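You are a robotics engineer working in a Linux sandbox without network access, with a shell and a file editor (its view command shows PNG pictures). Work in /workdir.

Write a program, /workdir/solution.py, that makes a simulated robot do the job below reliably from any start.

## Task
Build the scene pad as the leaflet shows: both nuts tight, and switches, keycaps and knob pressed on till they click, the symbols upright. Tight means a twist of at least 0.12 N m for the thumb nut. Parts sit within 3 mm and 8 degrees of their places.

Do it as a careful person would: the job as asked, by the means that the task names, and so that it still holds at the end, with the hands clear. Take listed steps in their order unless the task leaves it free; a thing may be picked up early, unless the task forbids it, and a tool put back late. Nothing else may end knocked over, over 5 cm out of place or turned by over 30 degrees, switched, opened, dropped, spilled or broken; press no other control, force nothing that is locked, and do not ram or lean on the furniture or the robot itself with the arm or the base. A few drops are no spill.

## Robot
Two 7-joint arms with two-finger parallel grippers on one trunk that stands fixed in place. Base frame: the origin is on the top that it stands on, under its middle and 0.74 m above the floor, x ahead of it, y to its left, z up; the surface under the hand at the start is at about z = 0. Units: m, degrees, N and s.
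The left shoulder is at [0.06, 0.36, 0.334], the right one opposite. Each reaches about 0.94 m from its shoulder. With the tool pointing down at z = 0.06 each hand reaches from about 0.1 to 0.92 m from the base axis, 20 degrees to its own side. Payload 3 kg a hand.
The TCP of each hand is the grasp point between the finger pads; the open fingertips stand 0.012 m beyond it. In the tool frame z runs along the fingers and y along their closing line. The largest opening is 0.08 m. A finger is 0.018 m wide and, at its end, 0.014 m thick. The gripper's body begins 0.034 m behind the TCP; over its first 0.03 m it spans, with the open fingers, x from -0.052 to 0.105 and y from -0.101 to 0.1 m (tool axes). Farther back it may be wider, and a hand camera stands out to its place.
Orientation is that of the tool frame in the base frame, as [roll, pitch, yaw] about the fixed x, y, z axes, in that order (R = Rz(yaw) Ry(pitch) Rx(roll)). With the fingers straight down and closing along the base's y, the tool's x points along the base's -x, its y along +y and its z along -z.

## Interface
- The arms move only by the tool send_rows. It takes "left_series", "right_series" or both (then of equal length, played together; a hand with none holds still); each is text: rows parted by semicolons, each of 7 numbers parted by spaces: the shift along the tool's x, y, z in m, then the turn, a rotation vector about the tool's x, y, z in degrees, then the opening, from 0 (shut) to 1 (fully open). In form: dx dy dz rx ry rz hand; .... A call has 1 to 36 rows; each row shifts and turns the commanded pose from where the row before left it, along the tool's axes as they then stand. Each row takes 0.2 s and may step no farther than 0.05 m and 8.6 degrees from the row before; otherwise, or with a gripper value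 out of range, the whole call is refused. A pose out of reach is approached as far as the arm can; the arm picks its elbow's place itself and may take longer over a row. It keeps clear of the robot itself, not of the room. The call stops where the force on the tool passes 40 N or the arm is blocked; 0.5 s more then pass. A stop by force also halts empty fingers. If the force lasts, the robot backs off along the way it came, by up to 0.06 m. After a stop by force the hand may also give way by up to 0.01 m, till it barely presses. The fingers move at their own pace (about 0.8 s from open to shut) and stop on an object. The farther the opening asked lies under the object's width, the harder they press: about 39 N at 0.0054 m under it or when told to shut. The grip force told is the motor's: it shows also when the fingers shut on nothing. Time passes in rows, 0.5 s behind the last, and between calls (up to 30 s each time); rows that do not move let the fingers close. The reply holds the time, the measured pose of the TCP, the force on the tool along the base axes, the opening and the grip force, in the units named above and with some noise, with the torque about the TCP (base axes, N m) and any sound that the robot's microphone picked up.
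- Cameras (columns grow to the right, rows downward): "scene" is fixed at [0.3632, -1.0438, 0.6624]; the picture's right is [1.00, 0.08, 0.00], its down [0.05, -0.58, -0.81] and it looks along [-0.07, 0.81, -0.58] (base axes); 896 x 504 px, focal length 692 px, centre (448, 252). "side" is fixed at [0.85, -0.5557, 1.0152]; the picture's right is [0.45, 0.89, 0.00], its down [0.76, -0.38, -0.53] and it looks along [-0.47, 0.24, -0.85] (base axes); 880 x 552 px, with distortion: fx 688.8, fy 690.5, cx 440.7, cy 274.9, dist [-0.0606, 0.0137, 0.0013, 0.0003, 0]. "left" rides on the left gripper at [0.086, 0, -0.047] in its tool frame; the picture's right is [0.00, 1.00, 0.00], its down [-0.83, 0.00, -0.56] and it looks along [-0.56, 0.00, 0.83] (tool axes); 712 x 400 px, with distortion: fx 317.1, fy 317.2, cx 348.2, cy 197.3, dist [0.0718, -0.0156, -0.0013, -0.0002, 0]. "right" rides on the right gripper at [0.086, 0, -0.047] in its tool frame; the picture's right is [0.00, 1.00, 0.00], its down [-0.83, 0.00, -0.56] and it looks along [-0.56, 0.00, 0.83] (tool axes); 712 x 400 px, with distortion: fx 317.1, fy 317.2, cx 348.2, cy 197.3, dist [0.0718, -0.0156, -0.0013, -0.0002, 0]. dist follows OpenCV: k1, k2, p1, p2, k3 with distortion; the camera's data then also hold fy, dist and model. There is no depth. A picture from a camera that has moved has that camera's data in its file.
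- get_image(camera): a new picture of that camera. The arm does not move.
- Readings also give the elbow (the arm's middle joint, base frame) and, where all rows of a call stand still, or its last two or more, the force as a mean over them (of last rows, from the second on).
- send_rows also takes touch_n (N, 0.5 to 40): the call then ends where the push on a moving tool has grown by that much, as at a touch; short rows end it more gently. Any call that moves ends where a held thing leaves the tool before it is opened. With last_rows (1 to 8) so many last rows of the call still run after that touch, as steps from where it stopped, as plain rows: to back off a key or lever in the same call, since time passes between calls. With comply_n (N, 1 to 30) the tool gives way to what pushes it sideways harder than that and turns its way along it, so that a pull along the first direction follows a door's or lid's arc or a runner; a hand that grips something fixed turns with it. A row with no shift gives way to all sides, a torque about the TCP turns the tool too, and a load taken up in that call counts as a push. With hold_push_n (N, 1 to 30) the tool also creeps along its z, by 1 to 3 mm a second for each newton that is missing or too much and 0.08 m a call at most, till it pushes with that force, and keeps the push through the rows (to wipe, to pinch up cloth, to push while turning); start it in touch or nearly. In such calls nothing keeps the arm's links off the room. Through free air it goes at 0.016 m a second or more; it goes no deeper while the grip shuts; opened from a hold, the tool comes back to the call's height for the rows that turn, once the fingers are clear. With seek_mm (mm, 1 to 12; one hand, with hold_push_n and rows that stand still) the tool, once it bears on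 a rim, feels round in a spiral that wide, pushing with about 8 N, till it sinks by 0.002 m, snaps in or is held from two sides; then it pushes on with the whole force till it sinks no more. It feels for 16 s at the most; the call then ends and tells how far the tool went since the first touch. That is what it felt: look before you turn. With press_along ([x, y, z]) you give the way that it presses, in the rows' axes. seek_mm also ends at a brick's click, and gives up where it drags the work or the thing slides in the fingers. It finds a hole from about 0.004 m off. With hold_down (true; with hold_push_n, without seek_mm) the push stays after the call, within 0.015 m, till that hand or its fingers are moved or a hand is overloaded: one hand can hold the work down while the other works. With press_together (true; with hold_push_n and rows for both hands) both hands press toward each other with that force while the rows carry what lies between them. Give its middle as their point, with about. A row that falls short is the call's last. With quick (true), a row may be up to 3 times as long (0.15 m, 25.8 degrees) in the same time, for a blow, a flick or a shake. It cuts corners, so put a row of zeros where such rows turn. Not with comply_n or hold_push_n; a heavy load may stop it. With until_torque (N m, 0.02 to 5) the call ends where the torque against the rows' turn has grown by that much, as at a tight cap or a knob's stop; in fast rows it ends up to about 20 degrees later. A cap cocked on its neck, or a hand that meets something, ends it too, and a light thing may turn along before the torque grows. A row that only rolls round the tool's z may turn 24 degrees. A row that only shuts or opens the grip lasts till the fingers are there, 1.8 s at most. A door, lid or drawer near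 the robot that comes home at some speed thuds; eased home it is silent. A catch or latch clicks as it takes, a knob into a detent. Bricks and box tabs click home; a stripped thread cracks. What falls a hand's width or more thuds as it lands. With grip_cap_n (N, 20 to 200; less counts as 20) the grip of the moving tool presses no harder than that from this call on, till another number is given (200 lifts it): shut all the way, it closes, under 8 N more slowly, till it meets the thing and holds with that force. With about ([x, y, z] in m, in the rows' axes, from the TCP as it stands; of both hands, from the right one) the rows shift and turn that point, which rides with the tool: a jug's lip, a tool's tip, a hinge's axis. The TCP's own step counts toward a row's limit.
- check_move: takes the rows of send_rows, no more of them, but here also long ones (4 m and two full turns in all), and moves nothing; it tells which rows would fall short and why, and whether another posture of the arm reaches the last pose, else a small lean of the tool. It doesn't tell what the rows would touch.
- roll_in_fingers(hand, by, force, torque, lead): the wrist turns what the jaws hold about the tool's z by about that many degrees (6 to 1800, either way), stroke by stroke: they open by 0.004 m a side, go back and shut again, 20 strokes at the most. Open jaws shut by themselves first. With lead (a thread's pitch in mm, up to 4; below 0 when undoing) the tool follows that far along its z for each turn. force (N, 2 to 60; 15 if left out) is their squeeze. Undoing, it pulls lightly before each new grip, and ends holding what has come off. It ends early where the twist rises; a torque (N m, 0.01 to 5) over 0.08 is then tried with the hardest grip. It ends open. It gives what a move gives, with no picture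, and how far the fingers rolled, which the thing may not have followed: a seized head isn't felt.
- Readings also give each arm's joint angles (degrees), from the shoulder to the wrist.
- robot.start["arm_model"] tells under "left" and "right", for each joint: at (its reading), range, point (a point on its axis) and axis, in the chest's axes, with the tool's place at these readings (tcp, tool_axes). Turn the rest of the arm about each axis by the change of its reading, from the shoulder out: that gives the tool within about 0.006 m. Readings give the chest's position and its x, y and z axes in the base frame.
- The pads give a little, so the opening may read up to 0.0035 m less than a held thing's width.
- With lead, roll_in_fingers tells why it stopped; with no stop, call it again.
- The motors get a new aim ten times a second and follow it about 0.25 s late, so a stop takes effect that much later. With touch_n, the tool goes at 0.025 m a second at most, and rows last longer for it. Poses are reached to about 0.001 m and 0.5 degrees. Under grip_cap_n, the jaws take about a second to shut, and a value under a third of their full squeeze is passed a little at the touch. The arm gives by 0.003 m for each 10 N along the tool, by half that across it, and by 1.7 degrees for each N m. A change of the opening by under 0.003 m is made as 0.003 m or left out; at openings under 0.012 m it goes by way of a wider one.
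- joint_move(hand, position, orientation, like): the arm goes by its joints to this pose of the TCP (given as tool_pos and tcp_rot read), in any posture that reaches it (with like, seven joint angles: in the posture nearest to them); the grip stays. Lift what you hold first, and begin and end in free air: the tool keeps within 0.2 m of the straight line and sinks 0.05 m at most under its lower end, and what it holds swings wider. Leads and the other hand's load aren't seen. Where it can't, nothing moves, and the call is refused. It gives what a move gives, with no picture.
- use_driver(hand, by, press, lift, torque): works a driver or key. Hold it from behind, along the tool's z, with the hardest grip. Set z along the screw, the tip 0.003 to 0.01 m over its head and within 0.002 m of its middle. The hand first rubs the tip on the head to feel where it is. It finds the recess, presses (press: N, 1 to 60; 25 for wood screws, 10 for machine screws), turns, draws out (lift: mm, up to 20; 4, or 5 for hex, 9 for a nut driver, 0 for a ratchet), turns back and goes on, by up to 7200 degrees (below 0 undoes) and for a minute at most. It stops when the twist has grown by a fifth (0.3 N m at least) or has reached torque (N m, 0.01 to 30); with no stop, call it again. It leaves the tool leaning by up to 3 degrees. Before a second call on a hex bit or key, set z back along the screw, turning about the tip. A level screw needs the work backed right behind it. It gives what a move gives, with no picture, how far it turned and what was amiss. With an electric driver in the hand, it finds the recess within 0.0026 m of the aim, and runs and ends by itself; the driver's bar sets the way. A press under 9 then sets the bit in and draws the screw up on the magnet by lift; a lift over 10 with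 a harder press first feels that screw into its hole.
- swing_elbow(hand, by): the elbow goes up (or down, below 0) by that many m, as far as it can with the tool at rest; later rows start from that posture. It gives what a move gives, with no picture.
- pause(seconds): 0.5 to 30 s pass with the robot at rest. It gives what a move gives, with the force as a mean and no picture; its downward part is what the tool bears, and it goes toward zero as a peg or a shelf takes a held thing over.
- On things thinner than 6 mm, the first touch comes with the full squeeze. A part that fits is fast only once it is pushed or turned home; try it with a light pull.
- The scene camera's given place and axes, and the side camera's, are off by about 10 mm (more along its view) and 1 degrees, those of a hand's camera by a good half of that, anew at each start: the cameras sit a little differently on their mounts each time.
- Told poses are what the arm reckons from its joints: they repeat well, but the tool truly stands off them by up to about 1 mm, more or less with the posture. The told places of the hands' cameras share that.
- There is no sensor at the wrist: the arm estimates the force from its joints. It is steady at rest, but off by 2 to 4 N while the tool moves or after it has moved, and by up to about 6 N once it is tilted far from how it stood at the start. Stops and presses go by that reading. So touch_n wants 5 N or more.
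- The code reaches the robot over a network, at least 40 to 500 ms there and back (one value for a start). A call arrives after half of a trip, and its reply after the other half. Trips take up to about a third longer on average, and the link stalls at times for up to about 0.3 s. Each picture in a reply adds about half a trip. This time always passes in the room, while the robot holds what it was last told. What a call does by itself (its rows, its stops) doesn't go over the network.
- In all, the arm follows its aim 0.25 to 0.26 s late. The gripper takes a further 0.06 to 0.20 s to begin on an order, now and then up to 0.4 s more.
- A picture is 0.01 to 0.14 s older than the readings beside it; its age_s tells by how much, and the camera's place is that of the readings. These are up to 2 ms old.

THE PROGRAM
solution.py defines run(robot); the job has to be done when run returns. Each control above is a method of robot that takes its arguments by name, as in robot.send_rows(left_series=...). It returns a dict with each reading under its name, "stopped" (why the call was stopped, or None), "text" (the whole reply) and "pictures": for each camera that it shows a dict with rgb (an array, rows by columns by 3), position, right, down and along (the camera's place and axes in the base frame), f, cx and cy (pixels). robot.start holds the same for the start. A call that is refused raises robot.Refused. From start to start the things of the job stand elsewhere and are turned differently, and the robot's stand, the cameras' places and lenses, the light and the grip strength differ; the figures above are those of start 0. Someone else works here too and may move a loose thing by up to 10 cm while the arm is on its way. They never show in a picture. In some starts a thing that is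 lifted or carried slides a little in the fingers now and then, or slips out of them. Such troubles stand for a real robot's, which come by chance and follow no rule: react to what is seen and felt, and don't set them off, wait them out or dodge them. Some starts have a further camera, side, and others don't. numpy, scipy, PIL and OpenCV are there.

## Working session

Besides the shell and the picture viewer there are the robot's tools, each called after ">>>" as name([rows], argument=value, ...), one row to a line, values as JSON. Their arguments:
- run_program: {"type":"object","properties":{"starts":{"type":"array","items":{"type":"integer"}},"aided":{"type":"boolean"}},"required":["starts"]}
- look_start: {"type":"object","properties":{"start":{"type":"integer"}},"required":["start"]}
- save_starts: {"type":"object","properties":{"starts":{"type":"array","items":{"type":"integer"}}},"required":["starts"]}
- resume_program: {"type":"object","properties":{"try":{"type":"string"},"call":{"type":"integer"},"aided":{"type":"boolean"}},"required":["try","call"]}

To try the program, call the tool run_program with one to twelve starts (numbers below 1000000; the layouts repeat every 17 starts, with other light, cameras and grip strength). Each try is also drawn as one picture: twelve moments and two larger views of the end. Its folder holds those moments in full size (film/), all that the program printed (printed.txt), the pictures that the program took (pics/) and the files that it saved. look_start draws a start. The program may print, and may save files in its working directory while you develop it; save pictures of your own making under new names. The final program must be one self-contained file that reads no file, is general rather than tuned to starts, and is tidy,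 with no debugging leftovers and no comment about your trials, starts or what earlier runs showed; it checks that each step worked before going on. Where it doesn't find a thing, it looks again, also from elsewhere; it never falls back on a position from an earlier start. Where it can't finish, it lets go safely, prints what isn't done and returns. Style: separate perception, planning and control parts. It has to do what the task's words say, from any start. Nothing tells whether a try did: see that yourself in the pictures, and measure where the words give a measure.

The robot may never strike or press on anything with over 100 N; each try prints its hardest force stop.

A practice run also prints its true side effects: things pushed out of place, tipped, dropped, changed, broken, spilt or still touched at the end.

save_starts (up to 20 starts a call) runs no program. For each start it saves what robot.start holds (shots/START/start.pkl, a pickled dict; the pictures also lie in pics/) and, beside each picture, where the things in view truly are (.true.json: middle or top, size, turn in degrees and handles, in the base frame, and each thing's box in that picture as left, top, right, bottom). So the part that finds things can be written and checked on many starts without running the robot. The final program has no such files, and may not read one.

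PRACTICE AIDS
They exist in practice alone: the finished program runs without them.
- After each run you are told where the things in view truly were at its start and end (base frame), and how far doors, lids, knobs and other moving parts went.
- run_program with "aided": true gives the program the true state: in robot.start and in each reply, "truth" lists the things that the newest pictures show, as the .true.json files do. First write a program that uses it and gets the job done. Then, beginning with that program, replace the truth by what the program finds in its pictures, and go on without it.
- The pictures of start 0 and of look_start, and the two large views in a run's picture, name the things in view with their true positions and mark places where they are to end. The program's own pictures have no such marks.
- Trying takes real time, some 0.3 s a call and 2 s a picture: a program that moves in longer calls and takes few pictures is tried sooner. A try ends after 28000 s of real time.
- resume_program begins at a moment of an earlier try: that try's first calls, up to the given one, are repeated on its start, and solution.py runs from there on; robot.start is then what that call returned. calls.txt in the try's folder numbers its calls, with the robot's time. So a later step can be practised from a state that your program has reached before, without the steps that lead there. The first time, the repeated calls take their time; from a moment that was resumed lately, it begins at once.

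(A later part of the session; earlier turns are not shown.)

>>> run_program(starts=[22,19,24,20,25,23,26,18,12,14])

```text
start 22: the program ran to its end; ended at 812 s after 396 calls; force stops 0; side effects: none; picture: runs/043_start22/film.png
truly, at the start (base frame, m): scene pad board middle [0.117, -0.095, 0.012], turned -90.0 degrees; switch plate middle [0.296, 0.035, 0.015], turned -91.0 degrees; thumb nut middle [0.461, -0.039, 0.006], turned 53.0 degrees; thumb nut middle [0.18, 0.123, 0.006], turned -60.0 degrees; key switch middle [0.414, -0.129, 0.008], turned -111.0 degrees; key switch middle [0.199, -0.38, 0.008], turned 108.0 degrees; key switch middle [0.327, -0.375, 0.008], turned 165.0 degrees; key switch middle [0.352, -0.444, 0.008], turned 112.0 degrees; key switch middle [0.424, -0.339, 0.008], turned -159.0 degrees; key switch middle [0.454, -0.255, 0.008], turned -97.0 degrees; record keycap middle [0.364, -0.169, 0.005], turned 87.0 degrees; play keycap middle [0.108, -0.483, 0.005], turned -44.0 degrees; pause keycap middle [0.243, -0.407, 0.005], turned -53.0 degrees; stop keycap middle [0.245, -0.512, 0.005], turned -67.0 degrees; plus keycap middle [0.443, -0.495, 0.005], turned -152.0 degrees; minus keycap middle [0.411, -0.072, 0.005], turned -40.0 degrees
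truly, at the end (base frame, m): scene pad board middle [0.275, -0.15, 0.024], turned -90.0 degrees; switch plate middle [0.276, -0.15, 0.018], turned -90.0 degrees; thumb nut middle [0.288, -0.08, 0.026], turned 2.0 degrees; thumb nut middle [0.18, 0.123, 0.006], turned -60.0 degrees; key switch middle [0.293, -0.156, 0.023], turned 180.0 degrees; key switch middle [0.199, -0.38, 0.008], turned 108.0 degrees; key switch middle [0.327, -0.375, 0.008], turned 165.0 degrees; key switch middle [0.352, -0.444, 0.008], turned 112.0 degrees; key switch middle [0.424, -0.339, 0.008], turned -159.0 degrees; key switch middle [0.454, -0.255, 0.008], turned -97.0 degrees; record keycap middle [0.364, -0.169, 0.005], turned 87.0 degrees; play keycap middle [0.108, -0.483, 0.005], turned -44.0 degrees; pause keycap middle [0.293, -0.156, 0.032], turned -91.0 degrees; stop keycap middle [0.245, -0.512, 0.005], turned -67.0 degrees; plus keycap middle [0.443, -0.495, 0.005], turned -152.0 degrees; minus keycap middle [0.411, -0.072, 0.005], turned -40.0 degrees
Setback: the pause doesn't sit well in the fingers.
Setback: the knob isn't where it was.
Setback: the knob doesn't sit well in the fingers.
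FAILED knob

start 19: the program ran to its end; ended at 701 s after 377 calls; force stops 0; side effects: none; picture: runs/043_start19/film.png
truly, at the start (base frame, m): scene pad board middle [0.162, 0.097, 0.012], turned 126.0 degrees; switch plate middle [0.396, 0.053, 0.015], turned -97.0 degrees; thumb nut middle [0.361, -0.128, 0.006], turned 57.0 degrees; thumb nut middle [0.152, -0.181, 0.006], turned 160.0 degrees; key switch middle [0.055, -0.121, 0.008], turned 6.0 degrees; key switch middle [0.21, -0.261, 0.008], turned -79.0 degrees; key switch middle [0.423, -0.143, 0.008], turned -106.0 degrees; key switch middle [0.195, -0.162, 0.008], turned -18.0 degrees; key switch middle [0.266, -0.37, 0.008], turned -110.0 degrees; key switch middle [0.204, -0.198, 0.008], turned -80.0 degrees; record keycap middle [0.153, -0.262, 0.005], turned 172.0 degrees; play keycap middle [0.324, -0.429, 0.005], turned 5.0 degrees; pause keycap middle [0.101, -0.117, 0.005], turned -40.0 degrees; stop keycap middle [0.409, -0.196, 0.005], turned -161.0 degrees; plus keycap middle [0.225, -0.484, 0.005], turned -136.0 degrees; minus keycap middle [0.333, -0.319, 0.005], turned 127.0 degrees
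truly, at the end (base frame, m): scene pad board middle [0.276, -0.149, 0.024], turned -91.0 degrees; switch plate middle [0.276, -0.15, 0.018], turned -91.0 degrees; thumb nut middle [0.289, -0.079, 0.026], turned 34.0 degrees; thumb nut middle [0.152, -0.181, 0.006], turned 160.0 degrees; key switch middle [0.055, -0.121, 0.008], turned 6.0 degrees; key switch middle [0.21, -0.261, 0.008], turned -79.0 degrees; key switch middle [0.423, -0.143, 0.008], turned -106.0 degrees; key switch middle [0.294, -0.156, 0.023], turned 89.0 degrees; key switch middle [0.266, -0.37, 0.008], turned -110.0 degrees; key switch middle [0.204, -0.198, 0.008], turned -80.0 degrees; record keycap middle [0.153, -0.262, 0.005], turned 172.0 degrees; play keycap middle [0.324, -0.429, 0.005], turned 5.0 degrees; pause keycap middle [0.294, -0.156, 0.032], turned 89.0 degrees; stop keycap middle [0.409, -0.196, 0.005], turned -161.0 degrees; plus keycap middle [0.225, -0.484, 0.005], turned -136.0 degrees; minus keycap middle [0.333, -0.319, 0.005], turned 127.0 degrees

start 24: the program ran to its end; ended at 792 s after 384 calls; force stops 0; side effects: none; picture: runs/043_start24/film.png
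truly, at the start (base frame, m): scene pad board middle [0.155, 0.129, 0.012], turned -154.0 degrees; switch plate middle [0.394, 0.084, 0.015], turned -85.0 degrees; thumb nut middle [0.376, -0.43, 0.006], turned -163.0 degrees; thumb nut middle [0.119, -0.198, 0.006], turned 72.0 degrees; key switch middle [0.195, -0.161, 0.008], turned 14.0 degrees; key switch middle [0.29, -0.012, 0.008], turned -17.0 degrees; key switch middle [0.071, -0.181, 0.008], turned 39.0 degrees; key switch middle [0.282, -0.399, 0.008], turned 129.0 degrees; key switch middle [0.513, -0.462, 0.008], turned 39.0 degrees; key switch middle [0.293, -0.337, 0.008], turned -99.0 degrees; record keycap middle [0.314, -0.298, 0.005], turned 176.0 degrees; play keycap middle [0.197, -0.214, 0.005], turned 79.0 degrees; pause keycap middle [0.127, -0.251, 0.005], turned -96.0 degrees; stop keycap middle [0.388, -0.195, 0.005], turned -29.0 degrees; plus keycap middle [0.256, -0.287, 0.005], turned 24.0 degrees; minus keycap middle [0.452, -0.176, 0.005], turned 18.0 degrees
truly, at the end (base frame, m): scene pad board middle [0.275, -0.151, 0.024], turned -90.0 degrees; switch plate middle [0.275, -0.151, 0.018], turned -90.0 degrees; thumb nut middle [0.287, -0.08, 0.026], turned -119.0 degrees; thumb nut middle [0.119, -0.198, 0.006], turned 72.0 degrees; key switch middle [0.293, -0.157, 0.023], turned 0.0 degrees; key switch middle [0.29, -0.012, 0.008], turned -17.0 degrees; key switch middle [0.071, -0.181, 0.008], turned 39.0 degrees; key switch middle [0.282, -0.399, 0.008], turned 129.0 degrees; key switch middle [0.513, -0.462, 0.008], turned 39.0 degrees; key switch middle [0.293, -0.337, 0.008], turned -99.0 degrees; record keycap middle [0.314, -0.298, 0.005], turned 176.0 degrees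; play keycap middle [0.197, -0.214, 0.005], turned 79.0 degrees; pause keycap middle [0.293, -0.157, 0.032], turned -90.0 degrees; stop keycap middle [0.388, -0.195, 0.005], turned -29.0 degrees; plus keycap middle [0.256, -0.287, 0.005], turned 24.0 degrees; minus keycap middle [0.452, -0.176, 0.005], turned 18.0 degrees
Trying another way, as the left hand can't get at the pause this way.
Trying another way, as the left hand can't get at the pause this way.
Trying another way, as the left hand can't get at the pause this way.

start 20: the program ran to its end; ended at 739 s after 346 calls; force stops 0; side effects: none; picture: runs/043_start20/film.png
truly, at the start (base frame, m): scene pad board middle [0.197, 0.06, 0.012], turned -17.0 degrees; switch plate middle [0.345, 0.14, 0.015], turned -101.0 degrees; thumb nut middle [0.247, -0.239, 0.006], turned 48.0 degrees; thumb nut middle [0.075, -0.045, 0.006], turned -155.0 degrees; key switch middle [0.317, -0.126, 0.008], turned 77.0 degrees; key switch middle [0.312, -0.197, 0.008], turned -67.0 degrees; key switch middle [0.404, -0.082, 0.008], turned 78.0 degrees; key switch middle [0.113, -0.141, 0.008], turned -113.0 degrees; key switch middle [0.047, -0.145, 0.008], turned 69.0 degrees; play keycap middle [0.307, -0.019, 0.005], turned 54.0 degrees; pause keycap middle [0.092, -0.19, 0.005], turned 51.0 degrees; stop keycap middle [0.358, -0.013, 0.005], turned -138.0 degrees; plus keycap middle [0.373, -0.213, 0.005], turned 123.0 degrees; minus keycap middle [0.33, -0.33, 0.005], turned 24.0 degrees; volume knob middle [0.073, -0.094, 0.008], turned 84.0 degrees; leaflet middle [0.558, -0.137, 0.133], turned -88.0 degrees
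truly, at the end (base frame, m): scene pad board middle [0.224, -0.103, 0.024], turned -96.0 degrees; switch plate middle [0.223, -0.103, 0.018], turned -96.0 degrees; thumb nut middle [0.243, -0.034, 0.026], turned 49.0 degrees; thumb nut middle [0.075, -0.045, 0.006], turned -155.0 degrees; key switch middle [0.24, -0.111, 0.023], turned -6.0 degrees; key switch middle [0.312, -0.197, 0.008], turned -67.0 degrees; key switch middle [0.404, -0.082, 0.008], turned 78.0 degrees; key switch middle [0.185, -0.381, 0.008], turned -132.0 degrees; key switch middle [0.113, -0.141, 0.008], turned -113.0 degrees; key switch middle [0.047, -0.145, 0.008], turned 69.0 degrees; record keycap middle [0.245, -0.475, 0.005], turned -40.0 degrees; play keycap middle [0.307, -0.019, 0.005], turned 54.0 degrees; pause keycap middle [0.24, -0.111, 0.032], turned 83.0 degrees; stop keycap middle [0.358, -0.013, 0.005], turned -138.0 degrees; plus keycap middle [0.373, -0.213, 0.005], turned 123.0 degrees; minus keycap middle [0.33, -0.33, 0.005], turned 24.0 degrees

start 25: the program ran to its end; ended at 884 s after 392 calls; force stops 0; side effects: none; picture: runs/043_start25/film.png
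truly, at the start (base frame, m): scene pad board middle [0.202, 0.273, 0.012], turned -151.0 degrees; switch plate middle [0.5, 0.325, 0.015], turned -102.0 degrees; thumb nut middle [0.284, 0.318, 0.006], turned 59.0 degrees; thumb nut middle [0.178, 0.069, 0.006], turned -123.0 degrees; key switch middle [0.117, 0.013, 0.008], turned -58.0 degrees; key switch middle [0.12, 0.063, 0.008], turned 178.0 degrees; key switch middle [0.256, -0.072, 0.008], turned 169.0 degrees; key switch middle [0.357, 0.104, 0.008], turned 116.0 degrees; key switch middle [0.228, 0.03, 0.008], turned -44.0 degrees; key switch middle [0.072, 0.078, 0.008], turned 100.0 degrees; record keycap middle [0.44, 0.168, 0.005], turned 4.0 degrees; play keycap middle [-0.031, 0.104, 0.005], turned -67.0 degrees; pause keycap middle [0.129, -0.065, 0.005], turned -140.0 degrees; stop keycap middle [0.286, 0.041, 0.005], turned 87.0 degrees; plus keycap middle [0.469, 0.126, 0.005], turned -127.0 degrees; minus keycap middle [0.158, 0.129, 0.005], turned 101.0 degrees
truly, at the end (base frame, m): scene pad board middle [0.3, 0.194, 0.024], turned -136.0 degrees; switch plate middle [0.301, 0.193, 0.018], turned -135.0 degrees; thumb nut middle [0.284, 0.318, 0.006], turned 59.0 degrees; thumb nut middle [0.359, 0.234, 0.026], turned -175.0 degrees; key switch middle [0.117, 0.013, 0.008], turned -58.0 degrees; key switch middle [0.12, 0.063, 0.008], turned 178.0 degrees; key switch middle [0.256, -0.072, 0.008], turned 169.0 degrees; key switch middle [0.357, 0.104, 0.008], turned 116.0 degrees; key switch middle [0.309, 0.177, 0.023], turned -45.0 degrees; key switch middle [0.072, 0.078, 0.008], turned 100.0 degrees; record keycap middle [0.44, 0.168, 0.005], turned 4.0 degrees; play keycap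 middle [-0.031, 0.104, 0.005], turned -67.0 degrees; pause keycap middle [0.309, 0.177, 0.032], turned 45.0 degrees; stop keycap middle [0.286, 0.041, 0.005], turned 87.0 degrees; plus keycap middle [0.469, 0.126, 0.005], turned -127.0 degrees; minus keycap middle [0.158, 0.129, 0.005], turned 101.0 degrees
Setback: the board isn't where it was.
Setback: the knob isn't where it was.
Setback: the knob isn't where it was.
FAILED knob

start 23: the program ran to its end; ended at 941 s after 480 calls; force stops 0; side effects: none; picture: runs/043_start23/film.png
truly, at the start (base frame, m): scene pad board middle [0.13, -0.166, 0.012], turned -98.0 degrees; switch plate middle [0.322, 0.006, 0.015], turned -92.0 degrees; thumb nut middle [0.347, -0.54, 0.006], turned -35.0 degrees; thumb nut middle [0.403, 0.05, 0.006], turned -98.0 degrees; key switch middle [0.094, -0.468, 0.008], turned 42.0 degrees; key switch middle [0.376, -0.432, 0.008], turned -113.0 degrees; key switch middle [0.306, -0.518, 0.008], turned -14.0 degrees; key switch middle [0.203, -0.414, 0.008], turned -42.0 degrees; key switch middle [0.402, -0.535, 0.008], turned -12.0 degrees; key switch middle [0.456, -0.507, 0.008], turned 111.0 degrees; record keycap middle [0.24, -0.543, 0.005], turned -154.0 degrees; play keycap middle [0.158, -0.588, 0.005], turned -101.0 degrees; pause keycap middle [0.331, -0.408, 0.005], turned 27.0 degrees; stop keycap middle [0.205, -0.148, 0.005], turned -59.0 degrees; plus keycap middle [0.186, -0.295, 0.005], turned 105.0 degrees; minus keycap middle [0.272, -0.418, 0.005], turned 103.0 degrees
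truly, at the end (base frame, m): scene pad board middle [0.277, -0.252, 0.024], turned -92.0 degrees; switch plate middle [0.277, -0.252, 0.018], turned -92.0 degrees; thumb nut middle [0.292, -0.182, 0.026], turned -85.0 degrees; thumb nut middle [0.403, 0.05, 0.006], turned -98.0 degrees; key switch middle [0.094, -0.468, 0.008], turned 42.0 degrees; key switch middle [0.376, -0.432, 0.008], turned -113.0 degrees; key switch middle [0.306, -0.518, 0.008], turned -14.0 degrees; key switch middle [0.294, -0.259, 0.023], turned -92.0 degrees; key switch middle [0.402, -0.535, 0.008], turned -12.0 degrees; key switch middle [0.456, -0.507, 0.008], turned 111.0 degrees; record keycap middle [0.24, -0.543, 0.005], turned -154.0 degrees; play keycap middle [0.158, -0.588, 0.005], turned -101.0 degrees; pause keycap middle [0.294, -0.259, 0.034], turned 87.0 degrees; stop keycap middle [0.205, -0.148, 0.005], turned -59.0 degrees; plus keycap middle [0.186, -0.295, 0.005], turned 105.0 degrees; minus keycap middle [0.272, -0.418, 0.005], turned 103.0 degrees
Setback: the board isn't where it was.
Setback: the pause slipped out of the fingers.
Setback: the pause slipped out of the fingers.
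FAILED pause cap
Setback: the pad wasn't where it had been.
Setback: the pad wasn't where it had been.
FAILED knob

start 26: the program ran to its end; ended at 747 s after 362 calls; force stops 1, the hardest at 40 N; side effects: none; picture: runs/043_start26/film.png
truly, at the start (base frame, m): scene pad board middle [0.07, 0.146, 0.012], turned 97.0 degrees; switch plate middle [0.363, 0.225, 0.015], turned -72.0 degrees; thumb nut middle [0.256, -0.164, 0.006], turned -44.0 degrees; thumb nut middle [0.165, -0.189, 0.006], turned -163.0 degrees; key switch middle [0.057, -0.205, 0.008], turned -146.0 degrees; key switch middle [0.301, -0.175, 0.008], turned 133.0 degrees; key switch middle [0.371, -0.14, 0.008], turned 27.0 degrees; key switch middle [0.131, -0.264, 0.008], turned -165.0 degrees; key switch middle [0.373, -0.102, 0.008], turned -18.0 degrees; key switch middle [0.368, 0.063, 0.008], turned 97.0 degrees; record keycap middle [0.114, -0.041, 0.005], turned -157.0 degrees; play keycap middle [0.399, -0.204, 0.005], turned -105.0 degrees; pause keycap middle [0.268, -0.24, 0.005], turned -145.0 degrees; stop keycap middle [0.143, -0.001, 0.005], turned 0.0 degrees; plus keycap middle [0.087, -0.082, 0.005], turned 142.0 degrees; minus keycap middle [0.251, -0.401, 0.005], turned 71.0 degrees
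truly, at the end (base frame, m): scene pad board middle [0.226, 0.001, 0.024], turned -92.0 degrees; switch plate middle [0.226, 0.001, 0.018], turned -92.0 degrees; thumb nut middle [0.24, 0.071, 0.026], turned -31.0 degrees; thumb nut middle [0.165, -0.189, 0.006], turned -163.0 degrees; key switch middle [0.057, -0.205, 0.008], turned -146.0 degrees; key switch middle [0.301, -0.175, 0.008], turned 133.0 degrees; key switch middle [0.371, -0.14, 0.008], turned 27.0 degrees; key switch middle [0.131, -0.264, 0.008], turned -165.0 degrees; key switch middle [0.373, -0.102, 0.008], turned -18.0 degrees; key switch middle [0.243, -0.005, 0.023], turned -1.0 degrees; record keycap middle [0.114, -0.041, 0.005], turned -157.0 degrees; play keycap middle [0.399, -0.204, 0.005], turned -105.0 degrees; pause keycap middle [0.243, -0.005, 0.032], turned -91.0 degrees; stop keycap middle [0.143, -0.001, 0.005], turned 0.0 degrees; plus keycap middle [0.087, -0.082, 0.005], turned 142.0 degrees; minus keycap middle [0.251, -0.401, 0.005], turned 71.0 degrees

start 18: the program ran to its end; ended at 818 s after 393 calls; force stops 0; side effects: none; picture: runs/043_start18/film.png
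truly, at the start (base frame, m): scene pad board middle [0.281, 0.378, 0.012], turned 52.0 degrees; switch plate middle [0.5, 0.301, 0.015], turned -134.0 degrees; thumb nut middle [0.325, 0.075, 0.006], turned -156.0 degrees; thumb nut middle [0.174, 0.118, 0.006], turned 171.0 degrees; key switch middle [0.375, 0.085, 0.008], turned 2.0 degrees; key switch middle [0.269, -0.013, 0.008], turned 82.0 degrees; key switch middle [0.112, 0.059, 0.008], turned -19.0 degrees; key switch middle [0.374, -0.107, 0.008], turned -153.0 degrees; key switch middle [0.213, -0.16, 0.008], turned -15.0 degrees; key switch middle [0.201, 0.23, 0.008], turned -178.0 degrees; record keycap middle [0.385, 0.286, 0.005], turned -98.0 degrees; play keycap middle [0.172, -0.02, 0.005], turned -25.0 degrees; pause keycap middle [0.144, -0.055, 0.005], turned -37.0 degrees; stop keycap middle [0.209, -0.055, 0.005], turned 101.0 degrees; plus keycap middle [0.398, 0.187, 0.005], turned 166.0 degrees; minus keycap middle [0.198, 0.303, 0.005], turned -107.0 degrees
truly, at the end (base frame, m): scene pad board middle [0.301, 0.195, 0.024], turned -135.0 degrees; switch plate middle [0.301, 0.195, 0.018], turned -135.0 degrees; thumb nut middle [0.359, 0.235, 0.026], turned -101.0 degrees; thumb nut middle [0.174, 0.118, 0.006], turned 171.0 degrees; key switch middle [0.375, 0.085, 0.008], turned 2.0 degrees; key switch middle [0.269, -0.013, 0.008], turned 82.0 degrees; key switch middle [0.112, 0.059, 0.008], turned -19.0 degrees; key switch middle [0.374, -0.107, 0.008], turned -153.0 degrees; key switch middle [0.213, -0.16, 0.008], turned -15.0 degrees; key switch middle [0.309, 0.178, 0.023], turned 135.0 degrees; record keycap middle [0.385, 0.286, 0.005], turned -98.0 degrees; play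 keycap middle [0.172, -0.021, 0.005], turned -25.0 degrees; pause keycap middle [0.309, 0.178, 0.032], turned -135.0 degrees; stop keycap middle [0.209, -0.055, 0.005], turned 101.0 degrees; plus keycap middle [0.398, 0.187, 0.005], turned 166.0 degrees; minus keycap middle [0.198, 0.303, 0.005], turned -107.0 degrees

start 12: the program ran to its end; ended at 735 s after 379 calls; force stops 1, the hardest at 40 N; side effects: none; picture: runs/043_start12/film.png
truly, at the start (base frame, m): scene pad board middle [0.066, 0.212, 0.012], turned -153.0 degrees; switch plate middle [0.286, 0.228, 0.015], turned -88.0 degrees; thumb nut middle [0.259, -0.267, 0.006], turned 157.0 degrees; thumb nut middle [0.204, -0.306, 0.006], turned 109.0 degrees; key switch middle [0.083, -0.083, 0.008], turned 100.0 degrees; key switch middle [0.123, -0.062, 0.008], turned -73.0 degrees; key switch middle [0.065, 0.052, 0.008], turned 24.0 degrees; key switch middle [0.322, -0.198, 0.008], turned -61.0 degrees; key switch middle [0.253, -0.178, 0.008], turned -29.0 degrees; key switch middle [0.038, -0.199, 0.008], turned -11.0 degrees; record keycap middle [0.267, -0.224, 0.005], turned -87.0 degrees; play keycap middle [0.321, -0.041, 0.005], turned 93.0 degrees; pause keycap middle [0.247, -0.36, 0.005], turned -7.0 degrees; stop keycap middle [0.267, -0.131, 0.005], turned 14.0 degrees; plus keycap middle [0.361, -0.229, 0.005], turned 42.0 degrees; minus keycap middle [0.313, -0.321, 0.005], turned -115.0 degrees
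truly, at the end (base frame, m): scene pad board middle [0.207, -0.003, 0.024], turned -108.0 degrees; switch plate middle [0.206, -0.003, 0.018], turned -108.0 degrees; thumb nut middle [0.24, 0.06, 0.026], turned 150.0 degrees; thumb nut middle [0.204, -0.306, 0.006], turned 109.0 degrees; key switch middle [0.083, -0.083, 0.008], turned 100.0 degrees; key switch middle [0.221, -0.014, 0.023], turned 162.0 degrees; key switch middle [0.065, 0.052, 0.008], turned 24.0 degrees; key switch middle [0.322, -0.198, 0.008], turned -61.0 degrees; key switch middle [0.253, -0.178, 0.008], turned -29.0 degrees; key switch middle [0.038, -0.199, 0.008], turned -11.0 degrees; record keycap middle [0.267, -0.224, 0.005], turned -87.0 degrees; play keycap middle [0.321, -0.041, 0.005], turned 93.0 degrees; pause keycap middle [0.221, -0.014, 0.032], turned -108.0 degrees; stop keycap middle [0.267, -0.131, 0.005], turned 14.0 degrees; plus keycap middle [0.361, -0.229, 0.005], turned 42.0 degrees; minus keycap middle [0.313, -0.321, 0.005], turned -115.0 degrees
Setback: the pause isn't where it was.
Setback: the knob isn't where it was.
Setback: the knob isn't where it was.
FAILED knob

start 14: the program ran to its end; ended at 772 s after 440 calls; force stops 1, the hardest at 40 N; side effects: none; picture: runs/043_start14/film.png
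truly, at the start (base frame, m): scene pad board middle [0.184, 0.051, 0.022], turned -121.0 degrees; switch plate middle [0.31, 0.058, 0.015], turned -85.0 degrees; thumb nut middle [0.294, -0.379, 0.006], turned -91.0 degrees; thumb nut middle [0.391, 0.002, 0.006], turned -133.0 degrees; key switch middle [0.351, -0.07, 0.008], turned -151.0 degrees; key switch middle [0.346, -0.329, 0.008], turned 44.0 degrees; key switch middle [0.178, -0.077, 0.008], turned -30.0 degrees; key switch middle [0.357, -0.381, 0.008], turned -143.0 degrees; key switch middle [0.075, -0.211, 0.008], turned -1.0 degrees; record keycap middle [0.364, -0.134, 0.005], turned -80.0 degrees; play keycap middle [0.432, -0.392, 0.005], turned 91.0 degrees; pause keycap middle [0.345, -0.244, 0.005], turned -57.0 degrees; stop keycap middle [0.114, -0.255, 0.005], turned 84.0 degrees; plus keycap middle [0.354, -0.468, 0.005], turned 92.0 degrees; minus keycap middle [0.108, -0.168, 0.005], turned -69.0 degrees; volume knob middle [0.261, -0.461, 0.008], turned -26.0 degrees
truly, at the end (base frame, m): scene pad board middle [0.277, -0.151, 0.024], turned -92.0 degrees; switch plate middle [0.277, -0.151, 0.018], turned -92.0 degrees; thumb nut middle [0.294, -0.379, 0.006], turned -91.0 degrees; thumb nut middle [0.292, -0.081, 0.026], turned 144.0 degrees; key switch middle [0.294, -0.158, 0.023], turned -92.0 degrees; key switch middle [0.346, -0.329, 0.008], turned 44.0 degrees; key switch middle [0.178, -0.077, 0.008], turned -30.0 degrees; key switch middle [0.357, -0.381, 0.008], turned -143.0 degrees; key switch middle [0.075, -0.211, 0.008], turned -1.0 degrees; record keycap middle [0.364, -0.134, 0.005], turned -80.0 degrees; play keycap middle [0.432, -0.392, 0.005], turned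 91.0 degrees; pause keycap middle [0.294, -0.158, 0.032], turned -91.0 degrees; stop keycap middle [0.114, -0.255, 0.005], turned 84.0 degrees; plus keycap middle [0.354, -0.468, 0.005], turned 92.0 degrees; minus keycap middle [0.108, -0.168, 0.005], turned -69.0 degrees; volume knob middle [0.275, -0.189, 0.035], turned -150.0 degrees
Setback: the knob isn't where it was.
```

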